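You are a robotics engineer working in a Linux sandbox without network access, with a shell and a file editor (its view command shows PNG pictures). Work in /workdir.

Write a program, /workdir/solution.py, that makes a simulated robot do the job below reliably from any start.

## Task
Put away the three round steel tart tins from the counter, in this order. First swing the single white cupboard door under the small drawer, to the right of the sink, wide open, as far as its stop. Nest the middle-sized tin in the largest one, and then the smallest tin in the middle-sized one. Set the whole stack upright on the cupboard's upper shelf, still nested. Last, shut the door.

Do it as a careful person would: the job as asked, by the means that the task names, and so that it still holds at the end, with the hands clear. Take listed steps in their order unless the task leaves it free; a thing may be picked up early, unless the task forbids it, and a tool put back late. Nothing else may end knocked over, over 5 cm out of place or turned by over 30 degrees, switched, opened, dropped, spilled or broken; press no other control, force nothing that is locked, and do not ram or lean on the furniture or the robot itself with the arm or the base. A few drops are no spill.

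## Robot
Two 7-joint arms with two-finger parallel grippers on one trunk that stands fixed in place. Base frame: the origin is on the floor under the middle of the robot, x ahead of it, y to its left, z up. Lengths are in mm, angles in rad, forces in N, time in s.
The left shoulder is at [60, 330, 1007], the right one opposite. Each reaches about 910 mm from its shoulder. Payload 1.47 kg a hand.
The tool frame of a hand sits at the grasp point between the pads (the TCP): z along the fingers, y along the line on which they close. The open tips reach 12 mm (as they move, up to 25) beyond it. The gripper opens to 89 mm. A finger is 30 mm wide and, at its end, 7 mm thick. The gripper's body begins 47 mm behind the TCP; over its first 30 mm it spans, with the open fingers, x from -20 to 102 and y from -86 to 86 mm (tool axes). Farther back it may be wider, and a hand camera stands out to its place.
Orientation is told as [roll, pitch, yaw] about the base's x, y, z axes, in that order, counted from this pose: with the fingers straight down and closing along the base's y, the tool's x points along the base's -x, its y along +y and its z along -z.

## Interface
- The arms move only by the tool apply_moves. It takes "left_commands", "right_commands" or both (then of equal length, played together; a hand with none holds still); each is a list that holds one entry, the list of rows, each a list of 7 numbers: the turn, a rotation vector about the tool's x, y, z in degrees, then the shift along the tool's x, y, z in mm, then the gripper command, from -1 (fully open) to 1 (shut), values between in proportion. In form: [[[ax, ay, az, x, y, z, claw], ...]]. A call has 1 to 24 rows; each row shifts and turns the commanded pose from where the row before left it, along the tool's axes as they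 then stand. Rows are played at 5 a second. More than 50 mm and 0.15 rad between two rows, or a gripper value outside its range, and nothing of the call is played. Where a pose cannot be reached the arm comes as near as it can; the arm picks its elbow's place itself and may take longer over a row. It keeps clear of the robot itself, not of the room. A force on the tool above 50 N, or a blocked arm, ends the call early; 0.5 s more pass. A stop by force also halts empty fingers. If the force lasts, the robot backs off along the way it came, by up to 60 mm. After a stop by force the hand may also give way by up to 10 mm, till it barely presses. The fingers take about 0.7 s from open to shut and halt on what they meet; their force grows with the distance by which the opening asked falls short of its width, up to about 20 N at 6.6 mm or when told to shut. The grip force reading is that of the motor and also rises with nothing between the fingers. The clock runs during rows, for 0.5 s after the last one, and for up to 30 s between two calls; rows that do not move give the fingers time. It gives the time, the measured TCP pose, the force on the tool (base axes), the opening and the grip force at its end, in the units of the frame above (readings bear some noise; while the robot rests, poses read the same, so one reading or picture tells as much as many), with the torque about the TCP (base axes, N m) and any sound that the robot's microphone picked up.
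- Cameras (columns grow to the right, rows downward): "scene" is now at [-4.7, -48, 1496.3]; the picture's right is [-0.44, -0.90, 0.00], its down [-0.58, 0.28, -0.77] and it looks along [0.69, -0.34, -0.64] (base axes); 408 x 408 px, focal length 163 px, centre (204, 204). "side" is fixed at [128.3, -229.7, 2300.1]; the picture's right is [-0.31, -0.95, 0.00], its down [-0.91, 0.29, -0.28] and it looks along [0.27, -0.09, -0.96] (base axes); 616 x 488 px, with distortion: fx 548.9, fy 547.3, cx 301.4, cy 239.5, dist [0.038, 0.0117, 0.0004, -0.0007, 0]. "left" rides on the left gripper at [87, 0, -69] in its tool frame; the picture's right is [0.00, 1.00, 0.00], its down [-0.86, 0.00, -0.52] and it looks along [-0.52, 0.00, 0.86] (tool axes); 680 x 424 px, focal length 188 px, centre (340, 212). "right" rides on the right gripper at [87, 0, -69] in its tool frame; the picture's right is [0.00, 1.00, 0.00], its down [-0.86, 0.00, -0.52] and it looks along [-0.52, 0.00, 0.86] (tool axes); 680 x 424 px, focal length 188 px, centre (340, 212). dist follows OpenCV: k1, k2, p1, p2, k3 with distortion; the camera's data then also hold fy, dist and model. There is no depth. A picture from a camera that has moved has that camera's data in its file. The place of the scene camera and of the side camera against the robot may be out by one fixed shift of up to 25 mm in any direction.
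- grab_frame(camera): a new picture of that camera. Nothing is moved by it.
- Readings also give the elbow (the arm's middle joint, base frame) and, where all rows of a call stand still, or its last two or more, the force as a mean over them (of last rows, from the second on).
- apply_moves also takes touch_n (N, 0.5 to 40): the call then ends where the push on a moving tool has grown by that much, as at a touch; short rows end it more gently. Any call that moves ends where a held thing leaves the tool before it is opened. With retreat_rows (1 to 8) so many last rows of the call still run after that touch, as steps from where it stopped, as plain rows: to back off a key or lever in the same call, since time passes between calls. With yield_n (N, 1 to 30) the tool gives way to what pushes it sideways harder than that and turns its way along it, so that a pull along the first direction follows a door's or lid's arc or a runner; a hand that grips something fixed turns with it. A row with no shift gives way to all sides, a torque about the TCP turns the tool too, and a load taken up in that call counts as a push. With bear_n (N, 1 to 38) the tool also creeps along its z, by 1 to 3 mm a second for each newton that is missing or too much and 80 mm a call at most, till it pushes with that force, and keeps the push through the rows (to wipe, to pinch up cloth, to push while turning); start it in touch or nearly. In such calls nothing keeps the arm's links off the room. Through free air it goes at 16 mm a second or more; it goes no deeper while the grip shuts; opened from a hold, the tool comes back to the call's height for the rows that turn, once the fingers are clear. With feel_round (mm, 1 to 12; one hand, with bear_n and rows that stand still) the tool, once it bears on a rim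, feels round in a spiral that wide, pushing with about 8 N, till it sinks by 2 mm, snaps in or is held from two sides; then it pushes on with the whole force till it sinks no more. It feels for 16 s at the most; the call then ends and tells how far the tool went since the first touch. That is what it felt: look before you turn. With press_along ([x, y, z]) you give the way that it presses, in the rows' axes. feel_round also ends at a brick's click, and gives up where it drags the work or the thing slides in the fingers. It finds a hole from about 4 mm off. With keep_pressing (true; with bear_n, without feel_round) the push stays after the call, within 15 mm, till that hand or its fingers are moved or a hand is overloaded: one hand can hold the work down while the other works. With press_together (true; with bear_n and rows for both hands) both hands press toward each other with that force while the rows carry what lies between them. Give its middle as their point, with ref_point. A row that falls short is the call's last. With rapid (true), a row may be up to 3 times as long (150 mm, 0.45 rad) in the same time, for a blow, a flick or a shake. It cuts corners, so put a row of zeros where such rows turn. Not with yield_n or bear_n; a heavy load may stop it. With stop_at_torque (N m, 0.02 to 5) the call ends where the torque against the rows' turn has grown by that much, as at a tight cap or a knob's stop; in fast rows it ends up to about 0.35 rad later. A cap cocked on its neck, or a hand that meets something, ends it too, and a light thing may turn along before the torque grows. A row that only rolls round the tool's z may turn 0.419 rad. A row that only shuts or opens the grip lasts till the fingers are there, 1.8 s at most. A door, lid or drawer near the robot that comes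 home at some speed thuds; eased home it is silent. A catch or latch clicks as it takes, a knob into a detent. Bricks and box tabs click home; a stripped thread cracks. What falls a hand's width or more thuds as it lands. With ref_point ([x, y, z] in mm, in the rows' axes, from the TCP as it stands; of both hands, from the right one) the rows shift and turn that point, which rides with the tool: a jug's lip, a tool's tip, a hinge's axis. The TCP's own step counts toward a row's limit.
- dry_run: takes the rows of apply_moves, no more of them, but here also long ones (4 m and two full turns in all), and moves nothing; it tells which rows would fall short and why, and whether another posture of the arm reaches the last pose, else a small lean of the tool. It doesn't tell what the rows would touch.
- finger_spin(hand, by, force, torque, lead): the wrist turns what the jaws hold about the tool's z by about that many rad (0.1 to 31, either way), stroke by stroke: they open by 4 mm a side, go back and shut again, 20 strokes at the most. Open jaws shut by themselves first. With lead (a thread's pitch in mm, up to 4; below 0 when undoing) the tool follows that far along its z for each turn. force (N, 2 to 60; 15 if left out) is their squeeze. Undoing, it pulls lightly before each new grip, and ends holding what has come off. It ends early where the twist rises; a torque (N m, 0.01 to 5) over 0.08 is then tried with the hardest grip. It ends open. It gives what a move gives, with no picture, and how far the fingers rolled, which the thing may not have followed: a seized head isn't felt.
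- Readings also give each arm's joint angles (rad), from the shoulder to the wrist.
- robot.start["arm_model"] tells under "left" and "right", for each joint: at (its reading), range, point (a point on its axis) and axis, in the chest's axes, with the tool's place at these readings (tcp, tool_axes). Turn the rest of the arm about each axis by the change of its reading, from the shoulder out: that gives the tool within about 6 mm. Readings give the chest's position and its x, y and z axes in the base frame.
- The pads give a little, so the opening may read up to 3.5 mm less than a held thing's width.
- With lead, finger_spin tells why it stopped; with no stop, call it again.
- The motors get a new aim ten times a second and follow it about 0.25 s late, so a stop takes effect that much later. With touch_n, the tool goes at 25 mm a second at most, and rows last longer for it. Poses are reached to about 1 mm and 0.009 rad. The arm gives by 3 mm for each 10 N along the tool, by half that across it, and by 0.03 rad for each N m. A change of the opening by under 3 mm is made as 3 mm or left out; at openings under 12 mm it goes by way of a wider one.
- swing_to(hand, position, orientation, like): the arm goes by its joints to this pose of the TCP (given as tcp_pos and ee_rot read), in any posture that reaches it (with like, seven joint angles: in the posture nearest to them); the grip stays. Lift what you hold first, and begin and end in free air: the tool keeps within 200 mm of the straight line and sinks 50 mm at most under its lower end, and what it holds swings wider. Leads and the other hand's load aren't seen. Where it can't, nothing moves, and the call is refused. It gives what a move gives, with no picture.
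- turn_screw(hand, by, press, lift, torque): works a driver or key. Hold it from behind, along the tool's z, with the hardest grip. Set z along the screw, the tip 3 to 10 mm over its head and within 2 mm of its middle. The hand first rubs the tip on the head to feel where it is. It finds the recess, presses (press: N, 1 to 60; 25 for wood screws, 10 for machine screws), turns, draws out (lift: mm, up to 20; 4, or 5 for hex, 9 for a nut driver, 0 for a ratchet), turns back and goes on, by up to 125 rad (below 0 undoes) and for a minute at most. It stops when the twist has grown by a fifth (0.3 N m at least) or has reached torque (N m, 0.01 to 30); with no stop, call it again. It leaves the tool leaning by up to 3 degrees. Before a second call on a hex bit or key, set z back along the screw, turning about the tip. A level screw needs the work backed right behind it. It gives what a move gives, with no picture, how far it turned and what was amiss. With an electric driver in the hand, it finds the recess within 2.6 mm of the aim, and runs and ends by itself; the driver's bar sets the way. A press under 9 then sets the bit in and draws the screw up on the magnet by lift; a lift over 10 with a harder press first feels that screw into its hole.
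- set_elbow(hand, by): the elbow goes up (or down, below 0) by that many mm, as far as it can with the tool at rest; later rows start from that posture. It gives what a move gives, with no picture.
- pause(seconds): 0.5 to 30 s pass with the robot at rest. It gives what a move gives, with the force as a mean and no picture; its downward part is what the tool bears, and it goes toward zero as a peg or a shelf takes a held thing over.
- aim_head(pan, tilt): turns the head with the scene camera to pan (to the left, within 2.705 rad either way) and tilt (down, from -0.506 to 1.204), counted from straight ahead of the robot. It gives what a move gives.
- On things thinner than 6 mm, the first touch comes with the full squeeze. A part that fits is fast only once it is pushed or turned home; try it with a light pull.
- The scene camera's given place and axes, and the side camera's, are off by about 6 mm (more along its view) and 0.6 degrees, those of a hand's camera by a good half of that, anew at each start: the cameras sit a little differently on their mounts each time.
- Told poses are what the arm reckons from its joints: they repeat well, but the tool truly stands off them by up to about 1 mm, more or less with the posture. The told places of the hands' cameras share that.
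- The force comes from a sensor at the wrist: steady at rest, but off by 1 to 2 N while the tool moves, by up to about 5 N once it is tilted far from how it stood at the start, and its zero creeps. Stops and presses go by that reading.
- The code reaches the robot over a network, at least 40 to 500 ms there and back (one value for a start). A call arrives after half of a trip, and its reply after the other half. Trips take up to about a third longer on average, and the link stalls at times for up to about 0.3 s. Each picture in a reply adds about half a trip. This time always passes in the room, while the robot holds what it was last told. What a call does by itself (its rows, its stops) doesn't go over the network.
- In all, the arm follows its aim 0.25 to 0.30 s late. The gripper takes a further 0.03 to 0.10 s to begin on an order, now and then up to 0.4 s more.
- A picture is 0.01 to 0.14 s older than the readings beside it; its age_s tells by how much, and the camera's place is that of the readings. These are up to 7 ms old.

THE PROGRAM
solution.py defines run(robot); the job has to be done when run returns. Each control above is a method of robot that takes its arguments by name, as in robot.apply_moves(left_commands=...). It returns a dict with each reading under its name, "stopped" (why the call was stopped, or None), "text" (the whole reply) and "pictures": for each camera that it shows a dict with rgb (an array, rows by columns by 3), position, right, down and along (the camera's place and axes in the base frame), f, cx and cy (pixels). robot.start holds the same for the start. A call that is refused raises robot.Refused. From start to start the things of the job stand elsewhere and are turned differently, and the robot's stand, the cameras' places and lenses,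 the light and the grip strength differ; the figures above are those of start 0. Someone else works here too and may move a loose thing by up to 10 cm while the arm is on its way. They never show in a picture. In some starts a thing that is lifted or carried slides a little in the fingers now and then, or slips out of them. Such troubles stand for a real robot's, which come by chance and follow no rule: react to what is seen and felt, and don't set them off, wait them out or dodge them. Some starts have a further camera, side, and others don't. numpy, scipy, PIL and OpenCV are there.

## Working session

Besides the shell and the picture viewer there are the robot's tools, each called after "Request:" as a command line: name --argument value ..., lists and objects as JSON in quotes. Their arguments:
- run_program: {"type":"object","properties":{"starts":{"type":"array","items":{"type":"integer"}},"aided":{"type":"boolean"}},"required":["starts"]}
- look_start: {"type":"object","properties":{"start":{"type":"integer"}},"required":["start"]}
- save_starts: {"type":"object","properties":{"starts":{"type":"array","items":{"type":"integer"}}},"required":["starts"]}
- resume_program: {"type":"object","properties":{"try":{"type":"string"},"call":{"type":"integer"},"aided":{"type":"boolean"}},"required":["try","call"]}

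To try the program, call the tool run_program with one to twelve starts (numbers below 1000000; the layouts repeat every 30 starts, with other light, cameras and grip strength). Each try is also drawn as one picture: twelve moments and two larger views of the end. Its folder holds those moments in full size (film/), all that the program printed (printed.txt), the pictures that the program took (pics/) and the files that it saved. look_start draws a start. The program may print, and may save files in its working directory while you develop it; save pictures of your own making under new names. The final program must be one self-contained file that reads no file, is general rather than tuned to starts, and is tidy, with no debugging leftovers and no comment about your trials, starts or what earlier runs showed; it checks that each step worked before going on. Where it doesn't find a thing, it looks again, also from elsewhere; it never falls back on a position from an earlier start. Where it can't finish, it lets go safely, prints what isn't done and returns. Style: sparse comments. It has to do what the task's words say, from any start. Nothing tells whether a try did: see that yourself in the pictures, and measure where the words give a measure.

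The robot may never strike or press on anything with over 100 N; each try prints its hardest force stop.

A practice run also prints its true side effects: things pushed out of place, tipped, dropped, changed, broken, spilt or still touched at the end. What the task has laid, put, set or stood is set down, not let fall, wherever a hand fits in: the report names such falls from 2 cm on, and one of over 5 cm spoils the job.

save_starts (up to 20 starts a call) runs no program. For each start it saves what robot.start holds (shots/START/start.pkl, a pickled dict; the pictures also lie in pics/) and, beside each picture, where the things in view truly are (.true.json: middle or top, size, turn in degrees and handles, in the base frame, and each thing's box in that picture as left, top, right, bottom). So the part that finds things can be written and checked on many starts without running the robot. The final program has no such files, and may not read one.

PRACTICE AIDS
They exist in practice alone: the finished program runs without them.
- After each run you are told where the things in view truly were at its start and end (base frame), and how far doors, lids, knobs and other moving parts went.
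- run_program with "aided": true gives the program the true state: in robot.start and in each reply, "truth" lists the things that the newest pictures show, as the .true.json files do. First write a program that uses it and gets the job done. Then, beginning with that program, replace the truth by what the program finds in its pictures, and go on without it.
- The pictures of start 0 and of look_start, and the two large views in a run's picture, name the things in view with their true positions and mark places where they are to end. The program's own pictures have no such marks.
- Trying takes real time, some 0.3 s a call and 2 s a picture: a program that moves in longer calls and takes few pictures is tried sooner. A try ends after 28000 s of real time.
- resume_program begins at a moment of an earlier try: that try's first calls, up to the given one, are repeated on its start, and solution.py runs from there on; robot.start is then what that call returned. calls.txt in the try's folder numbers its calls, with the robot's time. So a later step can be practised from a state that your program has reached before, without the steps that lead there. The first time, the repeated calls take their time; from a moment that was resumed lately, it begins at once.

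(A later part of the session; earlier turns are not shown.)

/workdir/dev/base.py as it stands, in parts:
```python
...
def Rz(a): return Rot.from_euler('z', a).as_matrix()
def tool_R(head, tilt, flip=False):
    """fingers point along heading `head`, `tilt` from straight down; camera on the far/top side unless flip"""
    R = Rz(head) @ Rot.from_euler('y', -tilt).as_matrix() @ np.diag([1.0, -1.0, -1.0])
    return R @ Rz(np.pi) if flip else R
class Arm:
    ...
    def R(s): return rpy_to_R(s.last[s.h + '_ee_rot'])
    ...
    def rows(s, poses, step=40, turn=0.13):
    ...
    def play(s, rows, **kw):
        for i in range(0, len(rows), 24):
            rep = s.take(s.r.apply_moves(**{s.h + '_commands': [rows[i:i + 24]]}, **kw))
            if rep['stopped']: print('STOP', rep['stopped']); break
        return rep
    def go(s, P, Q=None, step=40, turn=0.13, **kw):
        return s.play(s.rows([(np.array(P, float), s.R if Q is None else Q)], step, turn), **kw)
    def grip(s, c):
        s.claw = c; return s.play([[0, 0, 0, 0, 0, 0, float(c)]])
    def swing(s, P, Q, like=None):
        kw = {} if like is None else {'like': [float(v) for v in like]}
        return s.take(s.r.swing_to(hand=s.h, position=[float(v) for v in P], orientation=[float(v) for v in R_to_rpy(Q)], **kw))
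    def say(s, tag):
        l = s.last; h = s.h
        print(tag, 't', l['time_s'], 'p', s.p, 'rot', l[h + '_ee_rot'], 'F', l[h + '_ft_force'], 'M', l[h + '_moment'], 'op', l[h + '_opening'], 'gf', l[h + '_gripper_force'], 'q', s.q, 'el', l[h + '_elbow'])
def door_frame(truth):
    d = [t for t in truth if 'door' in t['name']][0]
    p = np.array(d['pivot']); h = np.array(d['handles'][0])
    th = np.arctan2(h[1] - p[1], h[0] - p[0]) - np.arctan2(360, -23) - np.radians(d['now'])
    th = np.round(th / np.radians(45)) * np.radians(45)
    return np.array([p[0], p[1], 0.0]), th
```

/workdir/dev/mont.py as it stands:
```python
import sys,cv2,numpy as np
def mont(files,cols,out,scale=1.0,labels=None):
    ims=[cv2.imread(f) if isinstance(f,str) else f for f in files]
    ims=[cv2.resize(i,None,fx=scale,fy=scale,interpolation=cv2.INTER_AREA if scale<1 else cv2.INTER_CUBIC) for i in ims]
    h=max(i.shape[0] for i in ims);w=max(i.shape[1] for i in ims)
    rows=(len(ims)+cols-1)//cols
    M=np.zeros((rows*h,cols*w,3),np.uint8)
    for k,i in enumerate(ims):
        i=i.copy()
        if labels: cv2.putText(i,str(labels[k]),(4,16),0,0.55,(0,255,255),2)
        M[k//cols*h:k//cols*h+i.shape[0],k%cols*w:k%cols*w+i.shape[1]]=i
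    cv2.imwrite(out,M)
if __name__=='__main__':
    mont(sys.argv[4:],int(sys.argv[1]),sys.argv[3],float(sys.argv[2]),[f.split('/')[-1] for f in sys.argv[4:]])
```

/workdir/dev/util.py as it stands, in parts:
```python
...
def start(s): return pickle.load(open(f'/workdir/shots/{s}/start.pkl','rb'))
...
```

View /workdir/view/a.png

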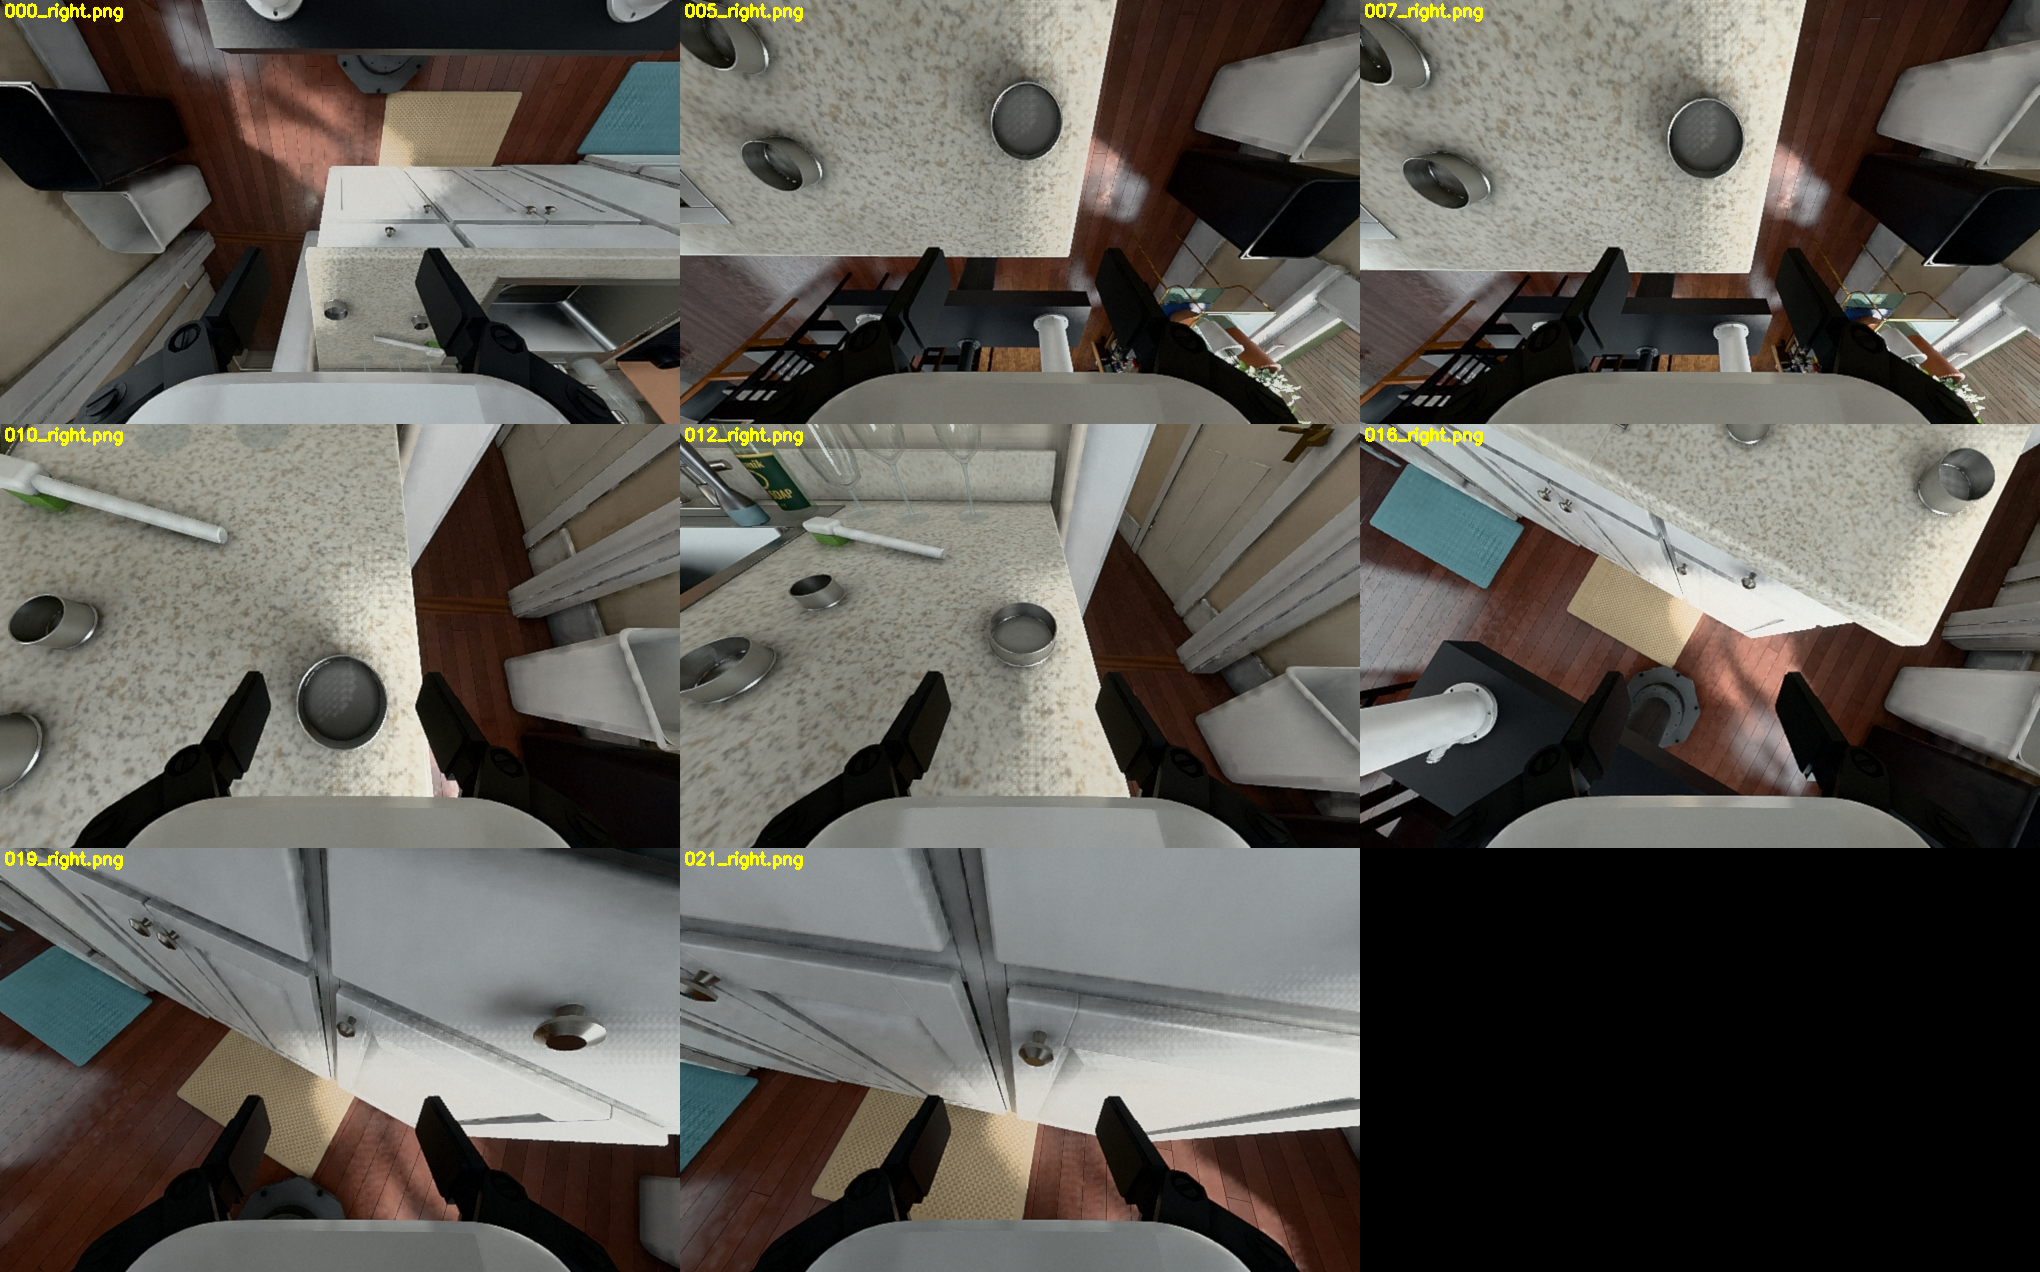

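View /workdir/view/b.png

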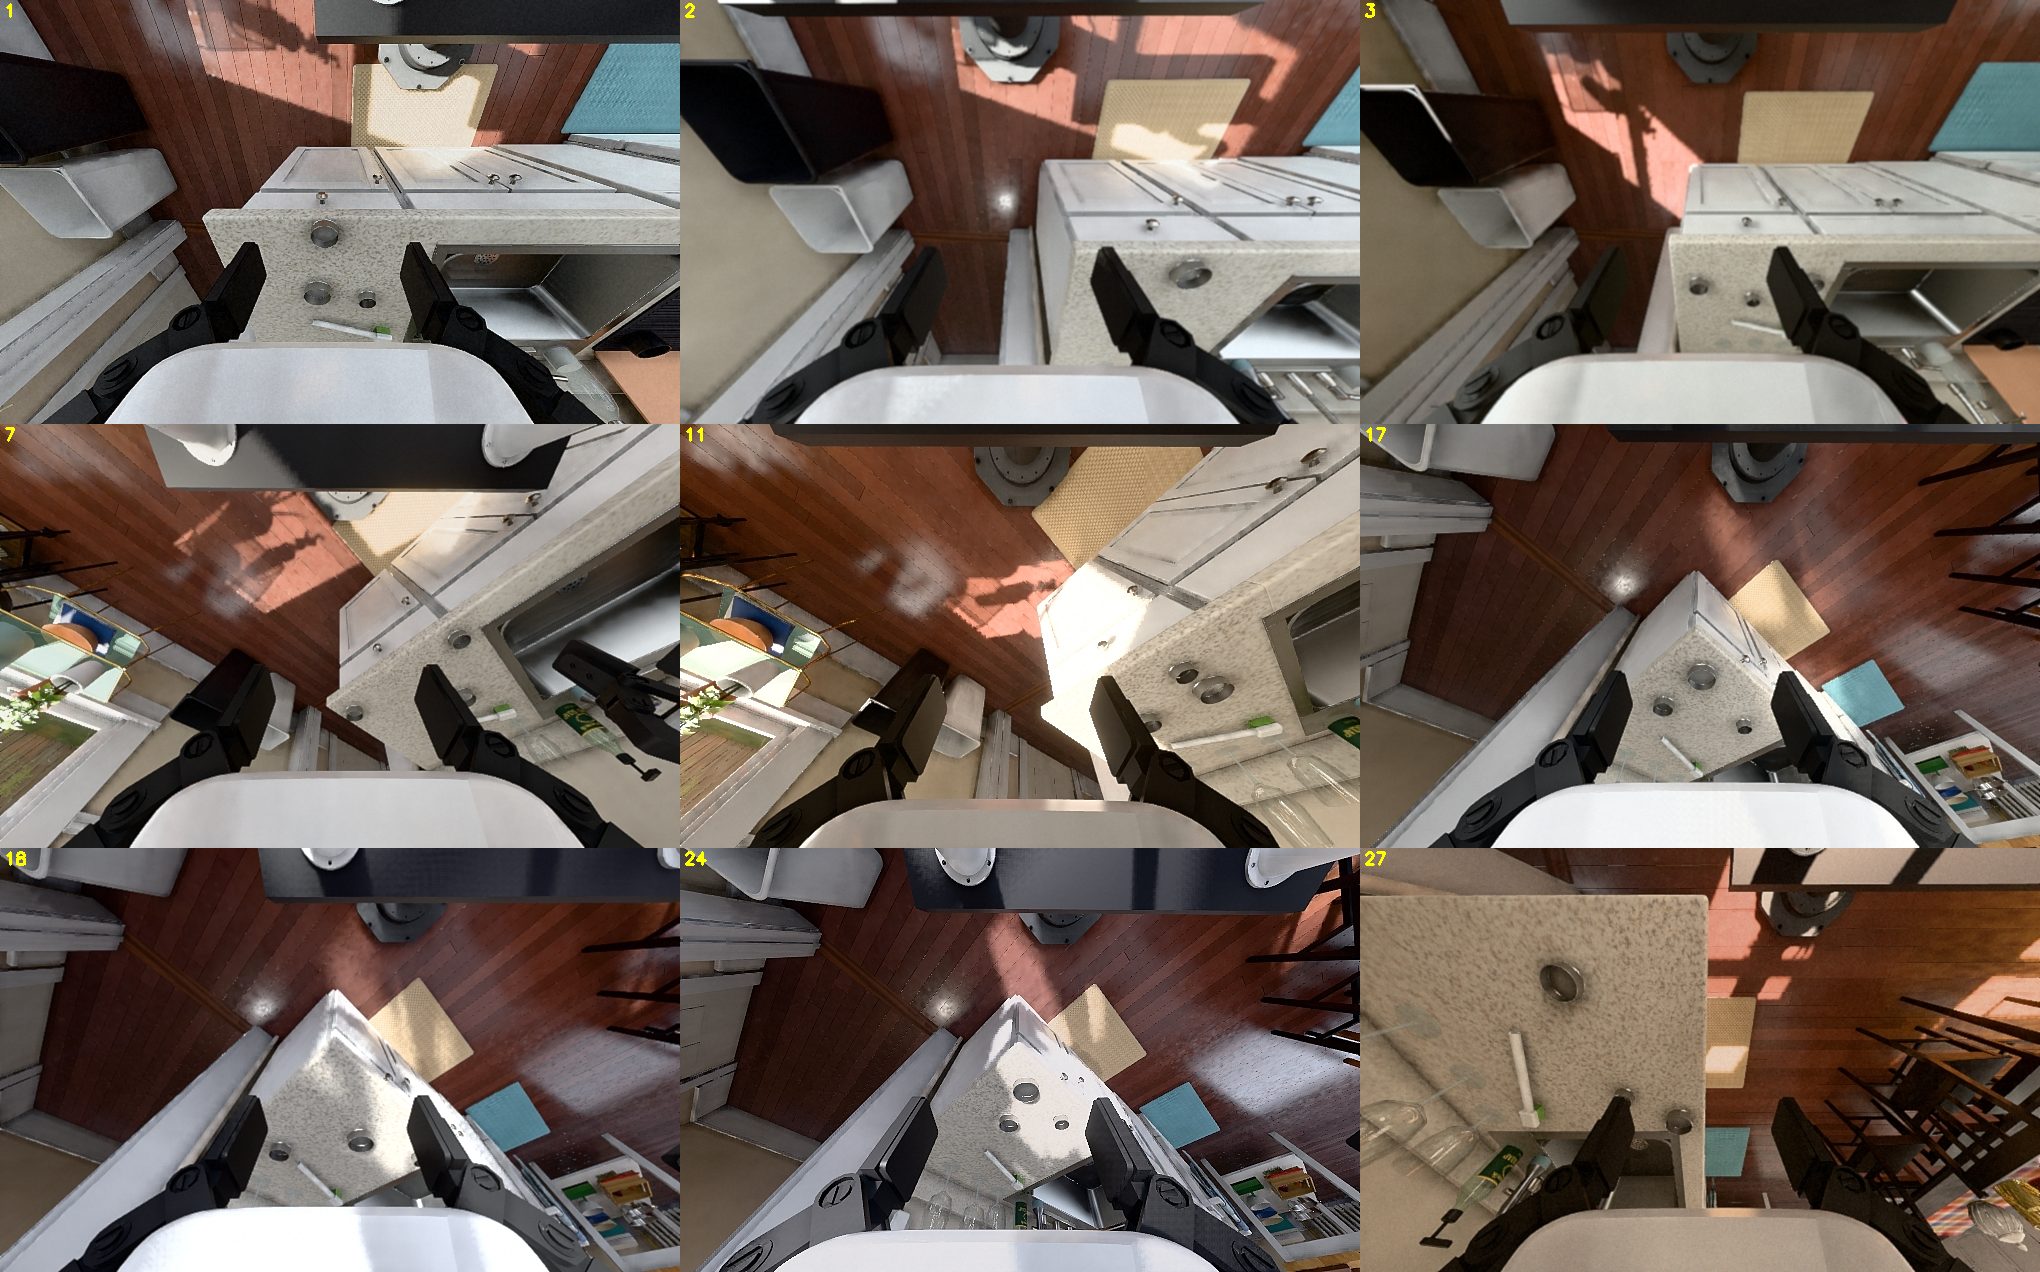

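```bash
cd /workdir; echo $PYTHONPATH; cat > py <<'E'
#!/bin/bash
cd /workdir; PYTHONPATH=/workdir/dev:/workdir:$PYTHONPATH exec python3 "$@"
E
chmod +x py; ./py /tmp/z.py
```

```text
[ -9. -10.] [306.88 420.  ]
0 0.0 robot in K [-550.  608.    0.] [array([171., 352.]), array([252.,  31.]), array([ 49., 254.])]
1 0.0 robot in K [-500.  658.    0.] [array([186., 186.]), array([ -2., 212.]), array([211., 312.])]
2 0.0 robot in K [-600. -192.    0.] [array([ 21., 211.]), array([37., 65.]), array([129., 123.])]
3 0.0 robot in K [-650.  108.    0.] [array([113., 374.]), array([126.,  45.]), array([192., 214.])]
4 0.0 robot in K [-550.  608.    0.] [array([169., 231.]), array([67., 30.]), array([ 36., 164.])]
5 0.0 robot in K [-600.  558.    0.] [array([150., 299.]), array([180.,  77.]), array([108., 391.])]
6 0.0 robot in K [-600.  258.    0.] [array([161.,  39.]), array([119., 307.]), array([224., 291.])]
7 45.0 robot in K [-499.92  557.91    0.  ] [array([229., 303.]), array([47., 20.]), array([ 20., 396.])]
8 45.0 robot in K [-550.13  608.11    0.  ] [array([217., 309.]), array([ 34., 225.]), array([ 98., 402.])]
9 0.0 robot in K [-600.  558.    0.] [array([152., 318.]), array([44.,  5.]), array([ -9., 286.])]
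10 0.0 robot in K [-600.  158.    0.] [array([ 47., 365.]), array([187., 181.]), array([226., 410.])]
11 45.0 robot in K [-600.33  457.5     0.  ] [array([150., 320.]), array([163., 161.]), array([ 52., 293.])]
12 45.0 robot in K [-499.92  557.91    0.  ] [array([243., 337.]), array([85., 51.]), array([221., 231.])]
13 0.0 robot in K [-600.   58.    0.] [array([ 74., 267.]), array([192., 290.]), array([ 96., 358.])]
14 0.0 robot in K [-550.  608.    0.] [array([138.,  28.]), array([21., 74.]), array([170., 362.])]
15 45.0 robot in K [-499.92  557.91    0.  ] [array([ 13., 390.]), array([115., 112.]), array([157., 373.])]
16 0.0 robot in K [-600.  158.    0.] [array([ 21., 389.]), array([222., 245.]), array([186., 400.])]
17 -45.0 robot in K [-599.63 -192.33    0.  ] [array([47., 64.]), array([197.,  68.]), array([ 97., 295.])]
18 -45.0 robot in K [-550.13  -91.92    0.  ] [array([119., 211.]), array([307.,  89.]), array([ 54., 393.])]
19 0.0 robot in K [-650.  208.    0.] [array([ 9., 32.]), array([174.,  14.]), array([ 30., 183.])]
20 0.0 robot in K [-550.  608.    0.] [array([172., 267.]), array([123.,  33.]), array([ 43., 167.])]
21 45.0 robot in K [-599.63  458.21    0.  ] [array([141., 334.]), array([ 29., 207.]), array([175., 243.])]
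22 0.0 robot in K [-600.  358.    0.] [array([110., 142.]), array([ 66., 307.]), array([119., 392.])]
23 45.0 robot in K [-499.92  557.91    0.  ] [array([204., 298.]), array([144., 154.]), array([186., 397.])]
24 -45.0 robot in K [-499.92 -191.63    0.  ] [array([37., 65.]), array([162., 122.]), array([ 47., 228.])]
25 0.0 robot in K [-600.  258.    0.] [array([ 27., 221.]), array([ 46., -10.]), array([244., 420.])]
26 0.0 robot in K [-600. -192.    0.] [array([-2., 53.]), array([206., 257.]), array([186., 384.])]
27 -90.0 robot in K [-550. -242.    0.] [array([ 29., 401.]), array([195.,  76.]), array([151., 322.])]
28 0.0 robot in K [-650.  108.    0.] [array([202., 152.]), array([102.,  40.]), array([ 22., 384.])]
29 0.0 robot in K [-600.  258.    0.] [array([ 35., 412.]), array([206.,  97.]), array([250., 311.])]
```

View /workdir/view/a.png

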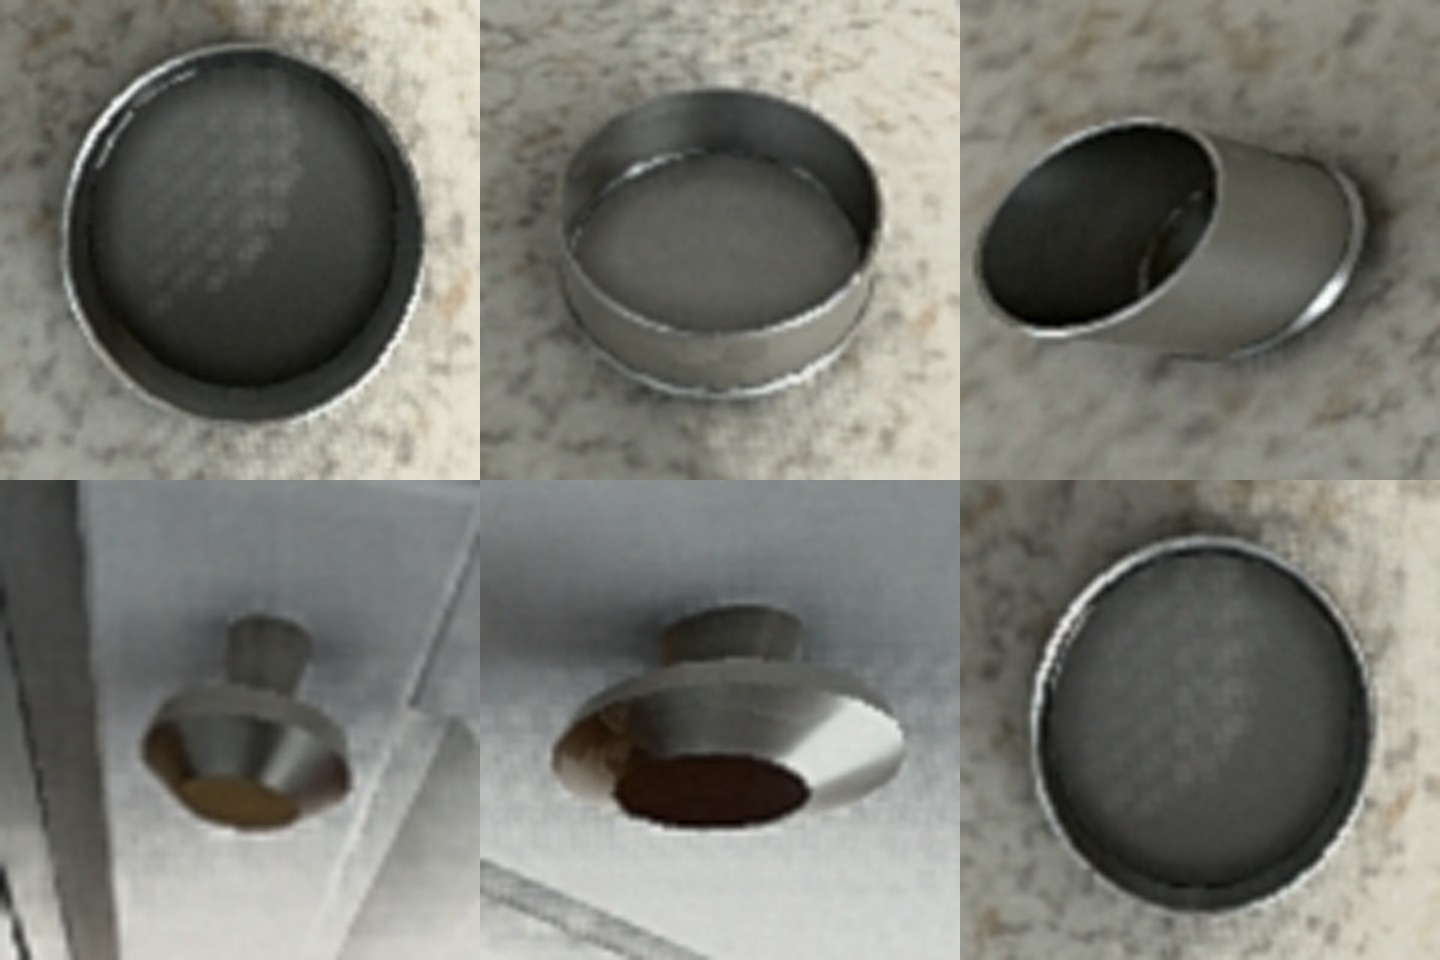

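View /workdir/view/b.png

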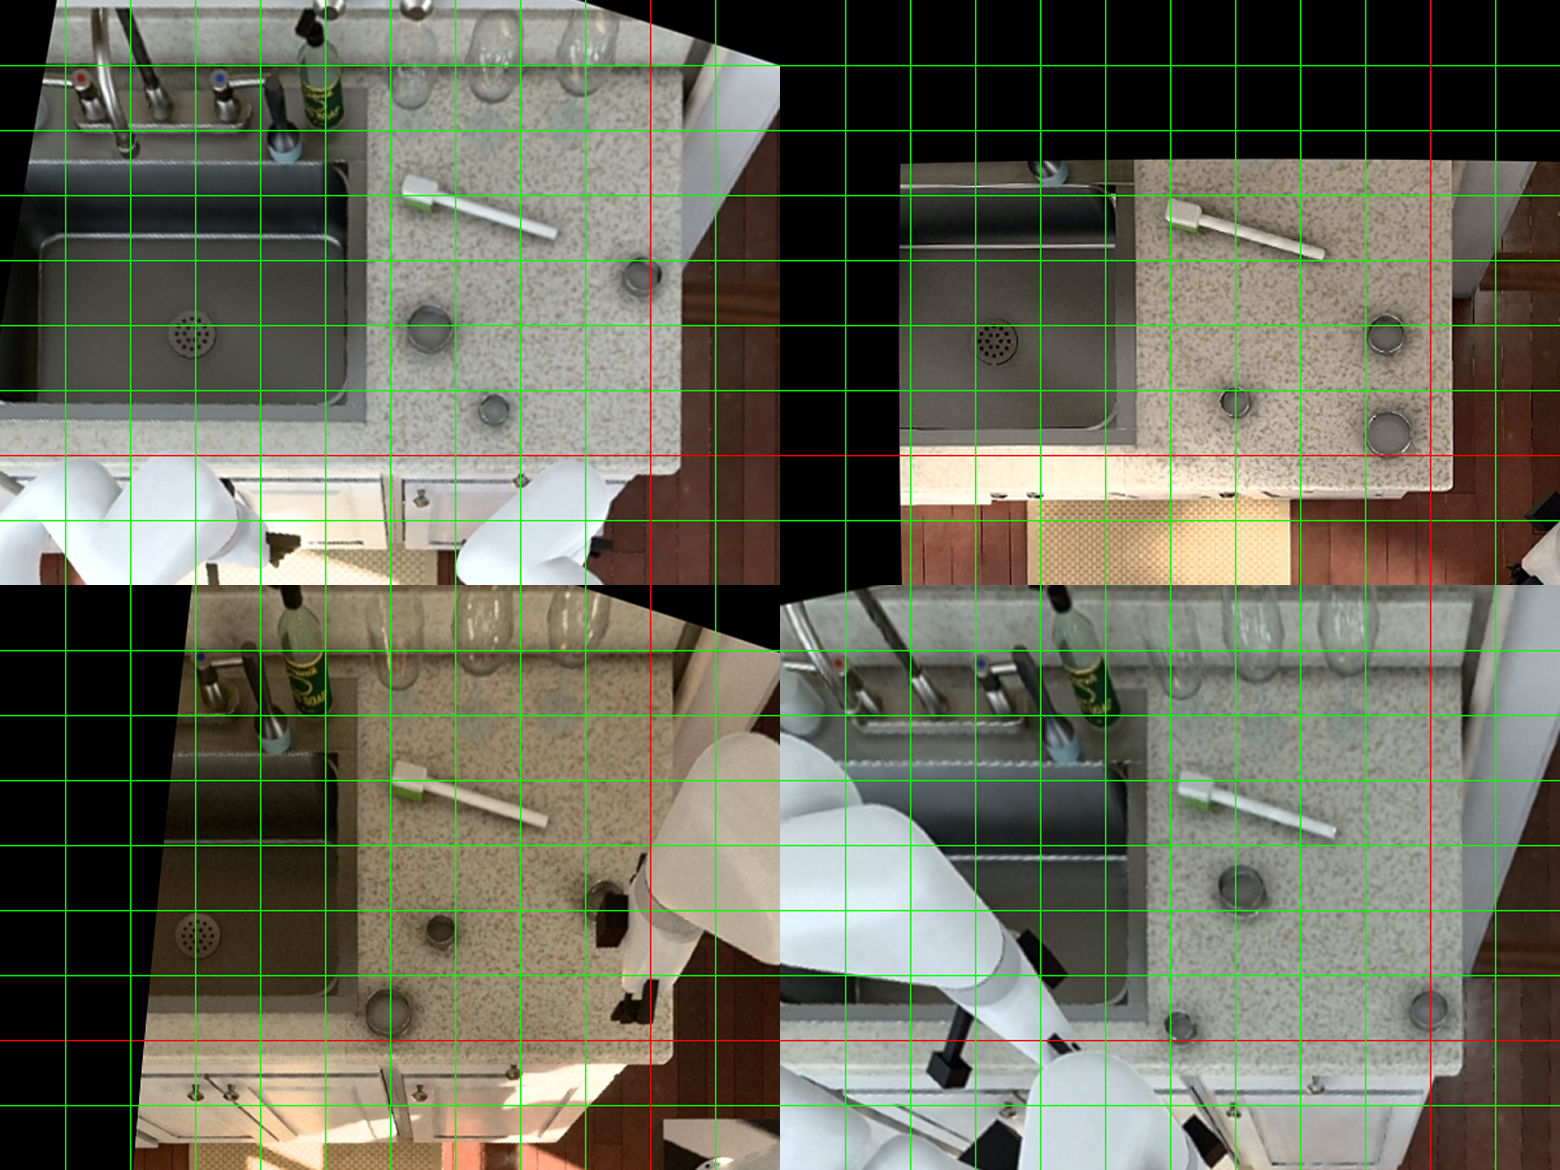

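```bash
cd /workdir; cat > dev/e2.py <<'E'
def short(rep): return {k: v for k, v in rep.items() if k not in ('text', 'truth', 'pictures') and not any(k.endswith(e) for e in ('tcp_pos', 'ee_rot', 'ft_force', 'moment', 'opening', 'gripper_force', 'angles', 'elbow', 'position', 'axes', 'tilt', 'z of'))}
def run(robot):
    T = robot.start['truth']
    O, th = door_frame(T)
    K = lambda x, y, z: O + Rz(th) @ np.array([x, y, z], float)
    a = Arm(robot, 'right'); b = Arm(robot, 'left')
    b.swing([350, 450, 1200], tool_R(0, 0)); a.last = b.last
    a.swing(K(-150, 300, 900), tool_R(0.3, 0.7), like=[0.3, 0, 0, 1.2, 0, 0.8, 0]); a.say('pre')
    rep = robot.dry_run(right_commands=[a.rows([(K(-100, 360, 700), tool_R(0, 1.0))])]); print(rep['text'], rep.keys())
    rep = robot.dry_run(right_commands=[a.rows([(K(100, 560, 300), tool_R(0, 1.0))])]); print(rep['text'], rep.keys())
    a.claw = -0.3
    a.go(K(-100, 360, 700), tool_R(0, 1.0)); a.say('near'); robot.grab_frame(camera='right')
    a.go(K(-55, 360, 680), tool_R(0, 1.0)); a.say('near'); robot.grab_frame(camera='right')
    rep = a.go(K(-30, 360, 662), tool_R(0, 1.0), touch_n=4); a.say('at'); print(short(rep)); robot.grab_frame(camera='right')
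    rep = a.grip(1); a.say('grip'); print(short(rep)); robot.grab_frame(camera='right')
    p0 = Rz(th).T @ (a.p - O); R0_ = a.R
    for a0, a1 in ((0, 2), (2, 5), (5, 10), (10, 20), (20, 35), (35, 50), (50, 65), (65, 80)):
        poses = [(O + Rz(th + np.radians(d)) @ p0, Rz(np.radians(d)) @ R0_) for d in np.linspace(a0, a1, 6)[1:]]
        rep = a.play(a.rows(poses)); a.say('door %d' % a1); print(short(rep))
        if rep['stopped']: break
    robot.grab_frame(camera='right')
    rep = a.grip(-0.3); a.say('rel')
    a.go(a.p - 50 * a.R[:, 2]); a.say('back')
    a.go(a.p + [0, 0, 150]); a.say('up')
    b.last = a.last
    b.swing(K(-200, 400, 900), tool_R(-0.3, 0.7), like=[0.3, 0, 0, 1.2, 0, 0.8, 0]); b.say('L')
    b.go(K(-200, 300, 650), tool_R(-0.3, 1.2)); b.say('L'); robot.grab_frame(camera='left'); robot.grab_frame(camera='scene'); robot.grab_frame(camera='side')
    b.go(K(-120, 220, 560), tool_R(-0.4, 1.4)); b.say('L'); robot.grab_frame(camera='left')
E
cat dev/base.py dev/e2.py > solution.py
```

```text
(no output)
```

Request:
run_program --starts '[6]' --aided true

```text
start 6: the program ran to its end; ended at 38 s after 31 calls; force stops 0; side effects: none; picture: runs/004_start6/film.png
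truly, at the start (base frame, mm): pan cabinet door middle [608.0, -64.0, 413.0], turned to 0.0 degrees (shut 0.0, open 105.0); tart mold middle [719.0, 49.0, 926.0], turned 129.0 degrees; tart mold middle [761.0, -219.0, 926.0], turned 59.0 degrees; tart mold middle [824.0, 33.0, 926.0], turned 61.0 degrees
truly, at the end (base frame, mm): pan cabinet door middle [447.0, -137.0, 413.0], turned to 54.1 degrees (shut 0.0, open 105.0); tart mold middle [719.0, 49.0, 926.0], turned 129.0 degrees; tart mold middle [761.0, -219.0, 926.0], turned 59.0 degrees; tart mold middle [824.0, 33.0, 926.0], turned 61.0 degrees; pan cabinet upper shelf top [902.0, -60.0, 420.0], turned -90.0 degrees; cutlery drawer middle [786.0, -62.0, 778.0], slid to 0.0 (shut 0.0, open 359.0); right sink cabinet door middle [608.0, 335.0, 416.0], turned to 0.0 degrees (shut 0.0, open 105.0)
truly, parts that move: pan cabinet door turns from 0 (shut) to 105 (open) degrees: 0 at the start, 0 to 54.1 on the way, 54.1 at the end; cutlery drawer slides from 0 (shut) to 359 (open) mm: 0 at the start, 0 to 0 on the way, 0 at the end; right sink cabinet door turns from 0 (shut) to 105 (open) degrees: 0 at the start, 0 to 0 on the way, 0 at the end
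0.004, 1.014, -2.792] F [2.0, -3.0, -0.4] M [-0.08, -0.1, -0.06] op 31.7 gf 27.8 q [ 2.14  1.86 -1.2   2.19 -0.39 -0.63  2.25] el [-46.9, -71.9, 905.0]
{'stopped': None, 'time_s': 20.9}
door 35 t 23.5 p [368.5  19.1 662.7] rot [0.014, 0.998, -2.513] F [2.6, -2.7, -0.2] M [-0.17, -0.08, -0.27] op 31.7 gf 28.4 q [ 1.95  1.48 -0.73  2.48  0.27 -1.08  1.19] el [-17.0, -43.1, 993.8]
{'stopped': None, 'time_s': 23.5}
door 50 t 25.1 p [304.9 -49.4 662.4] rot [0.007, 1.007, -2.264] F [4.3, -2.1, 1.2] M [0.16, 0.09, 0.05] op 31.7 gf 28.1 q [ 1.94  1.69 -0.63  2.63  0.33 -1.57  1.22] el [-14.8, -53.0, 929.1]
{'stopped': None, 'time_s': 25.1}
door 65 t 26.1 p [292.2 -68.6 662.5] rot [0.007, 1.005, -2.203] F [4.9, -2.2, 3.9] M [0.12, 0.11, 0.13] op 31.7 gf 27.7 q [ 2.04  1.83 -0.63  2.66  0.38 -1.66  1.35] el [-34.1, -72.9, 889.8]
{'stopped': None, 'time_s': 26.1, 'right hand out of reach, approached as far as the arm can': "row 2 (row 2: the arm would meet the robot's body; short by 14.0 mm and 0.035 rad)"}
door 80 t 26.9 p [290.9 -71.1 662.4] rot [0.007, 1.009, -2.196] F [1.9, -1.9, 4.2] M [0.12, 0.16, -0.11] op 31.7 gf 28.0 q [ 2.07  1.87 -0.62  2.66  0.39 -1.66  1.39] el [-40.0, -80.1, 881.1]
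{'stopped': None, 'time_s': 26.9, 'right hand out of reach, approached as far as the arm can': "row 1 (row 1: the arm would meet the robot's body; short by 28.0 mm and 0.07 rad)"}
rel t 28.4 p [290.6 -70.7 662.4] rot [0.007, 1.006, -2.194] F [0.3, 0.3, 0.0] M [-0.01, 0.03, 0.01] op 57.9 gf 0.1 q [ 2.06  1.86 -0.63  2.66  0.39 -1.66  1.39] el [-40.2, -79.1, 882.1]
back t 29.2 p [286.3 -77.  666.8] rot [0.009, 1.005, -2.192] F [0.2, 0.2, -0.3] M [0.01, 0.0, 0.01] op 57.9 gf 0.0 q [ 2.13  1.9  -0.62  2.69  0.42 -1.66  1.46] el [-54.1, -91.0, 872.2]
up t 30.2 p [286.  -77.6 714.2] rot [0.009, 1.005, -2.192] F [0.0, -0.1, -0.2] M [0.03, -0.01, 0.0] op 57.9 gf 0.2 q [ 2.34  2.02 -0.74  2.84  0.34 -1.66  1.77] el [-87.0, -127.9, 844.9]
L t 33.5 p [399.4 142.1 900. ] rot [0.003, 0.698, 2.841] F [-1.4, -1.1, -1.9] M [-0.01, -0.27, 0.13] op 88.8 gf 0.1 q [ 1.04 -0.23 -0.1   2.77  1.58 -0.41 -1.07] el [56.0, 347.2, 1304.0]
L t 35.3 p [400.8  73.4 727.4] rot [0.0, 1.042, 2.841] F [-0.9, -0.8, -2.5] M [-0.15, -0.31, 0.11] op 88.8 gf 0.0 q [ 1.21  0.97 -0.18  2.64  0.59 -1.3   0.45] el [165.1, 79.9, 1129.8]
L t 37.6 p [441.5  17.3 643.4] rot [-0.001, 1.229, 2.792] F [-0.8, -0.9, -3.2] M [-0.23, -0.4, 0.13] op 88.8 gf 0.1 q [ 1.75  1.61 -0.56  2.21  0.8  -1.03  0.93] el [35.0, 38.8, 950.0]
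```

```bash
cd /workdir; head -c 3800 runs/004_start6/printed.txt; ls runs/004_start6/pics/*.png; cd runs/004_start6/pics; python3 /workdir/dev/mont.py 3 0.8 /workdir/view/a.png $(ls *.png | grep -v ^000)
```

```text
pre t 8.1 p [449.6  42.5 899.3] rot [-0.002, 0.702, -2.847] F [0.0, 0.2, 0.1] M [-0.02, 0.0, -0.02] op 88.8 gf 0.1 q [ 1.85  0.19 -1.12  2.35 -1.06  0.17  1.51] el [83.7, -243.0, 1291.2]
every row is in reach dict_keys(['stopped', 'text', 'every row is in reach', 'truth', 'pictures'])
right hand would fall short: row 12, 13, 14, 15, 16, 17, 18 (row 12: the arm is stretched; short by 38.0 mm and 0.017 rad; no clear posture reaches the last pose from here) dict_keys(['stopped', 'text', 'right hand would fall short', 'truth', 'pictures'])
near t 10.0 p [499.9 101.3 700.7] rot [0.0, 0.998, -3.14] F [0.5, 0.2, 0.1] M [-0.01, 0.06, -0.03] op 57.9 gf 0.1 q [ 1.84  1.32 -1.04  1.93 -0.71  0.    2.21] el [27.1, -38.1, 1054.1]
near t 11.2 p [544.9 101.7 679.8] rot [0.002, 0.996, -3.138] F [0.2, -0.2, 0.0] M [-0.01, 0.02, 0.02] op 57.9 gf 0.0 q [ 1.7   1.41 -1.03  1.78 -0.69 -0.02  2.18] el [68.0, -32.9, 1029.0]
at t 13.2 p [570.  102.5 661.4] rot [0.005, 1.006, -3.134] F [0.3, 0.1, -0.1] M [-0.01, 0.0, -0.02] op 57.9 gf 0.1 q [ 1.62  1.47 -1.02  1.67 -0.67 -0.01  2.17] el [91.0, -33.9, 1009.0]
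{'stopped': None, 'time_s': 13.2}
grip t 14.4 p [570.1 102.  661.8] rot [0.009, 1.005, -3.135] F [-0.5, -1.2, -0.1] M [0.06, -0.01, -0.12] op 31.7 gf 28.0 q [ 1.62  1.47 -1.02  1.67 -0.67 -0.01  2.17] el [91.0, -33.9, 1009.0]
{'stopped': None, 'time_s': 14.4, 'left_mean force': [-0.05, -0.32, 0.16], 'right_mean force': [-0.39, -0.77, 0.18]}
door 2 t 16.1 p [559.4 100.9 661.7] rot [0.005, 1.009, -3.099] F [2.1, -1.9, 0.0] M [-0.08, -0.03, 0.16] op 31.7 gf 27.7 q [ 1.67  1.5  -1.06  1.72 -0.66 -0.08  2.2 ] el [75.9, -32.9, 1001.1]
{'stopped': None, 'time_s': 16.1}
door 5 t 17.7 p [537.9  97.9 661.9] rot [0.011, 0.998, -3.047] F [0.5, -1.3, -0.1] M [0.04, 0.0, 0.02] op 31.7 gf 28.6 q [ 1.75  1.54 -1.1   1.81 -0.65 -0.17  2.23] el [53.0, -33.0, 992.9]
{'stopped': None, 'time_s': 17.7}
door 10 t 19.3 p [507.6  91.3 662.1] rot [0.003, 1.004, -2.969] F [1.0, -3.1, 0.0] M [0.21, 0.09, 0.04] op 31.7 gf 27.7 q [ 1.89  1.65 -1.18  1.94 -0.59 -0.34  2.26] el [14.0, -39.0, 964.9]
{'stopped': None, 'time_s': 19.3}
door 20 t 20.9 p [449.3  70.  662. ] rot [0.004, 1.014, -2.792] F [2.0, -3.0, -0.4] M [-0.08, -0.1, -0.06] op 31.7 gf 27.8 q [ 2.14  1.86 -1.2   2.19 -0.39 -0.63  2.25] el [-46.9, -71.9, 905.0]
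{'stopped': None, 'time_s': 20.9}
door 35 t 23.5 p [368.5  19.1 662.7] rot [0.014, 0.998, -2.513] F [2.6, -2.7, -0.2] M [-0.17, -0.08, -0.27] op 31.7 gf 28.4 q [ 1.95  1.48 -0.73  2.48  0.27 -1.08  1.19] el [-17.0, -43.1, 993.8]
{'stopped': None, 'time_s': 23.5}
door 50 t 25.1 p [304.9 -49.4 662.4] rot [0.007, 1.007, -2.264] F [4.3, -2.1, 1.2] M [0.16, 0.09, 0.05] op 31.7 gf 28.1 q [ 1.94  1.69 -0.63  2.63  0.33 -1.57  1.22] el [-14.8, -53.0, 929.1]
{'stopped': None, 'time_s': 25.1}
door 65 t 26.1 p [292.2 -68.6 662.5] rot [0.007, 1.005, -2.203] F [4.9, -2.2, 3.9] M [0.12, 0.11, 0.13] op 31.7 gf 27.7 q [ 2.04  1.83 -0.63  2.66  0.38 -1.66  1.35] el [-34.1, -72.9, 889.8]
{'stopped': None, 'time_s': 26.1, 'right hand out of reach, approached as far as the arm can': "row 2 (row 2: the arm would meet the robot's body; short by 14.0 mm and 0.035 rad)"}
door 80 t 26.9 p [290.9 -71.1 662.4] rot [0.007, 1.009, -2.196] F [1.9, -1.9, 4.2] M [0.12, 0.16, -0.11] op 31.7 gf 28.0 q [ 2.07  1.87 -0.62  2.66  0.39 -1.66  1.39] el [-40.0, -80.1, 881.1]
{'stopped': None, 'time_s': 26.9, 'right hand out of reach, approached as far as the arm can': "row 1 (row 1: the arm would meet the robot's body; short by 28.0 mm and 0.07 rad)"}
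rel t 28.4 p [290.6 -70.7 662.4] rot [0.007, 1.006, -2.194] F [0.3, 0.3, 0.0] M [-0.01, 0.03, 0.01] op 57.9 gf 0.1 q [ 2.06  1.86 -0.63  2.66  0.39 -1.66  1.39] el [-40.2, -79.1, 882.1]
back t 29.2 p [286.3 -77.  666.8] rot [0.009, 1.005, -2.192] F [0.2, 0.runs/004_start6/pics/000_left.png
runs/004_start6/pics/000_right.png
runs/004_start6/pics/000_scene.png
runs/004_start6/pics/000_side.png
runs/004_start6/pics/007_right.png
runs/004_start6/pics/009_right.png
runs/004_start6/pics/012_right.png
runs/004_start6/pics/014_right.png
runs/004_start6/pics/025_right.png
runs/004_start6/pics/033_left.png
runs/004_start6/pics/034_scene.png
runs/004_start6/pics/035_side.png
runs/004_start6/pics/037_left.png
```

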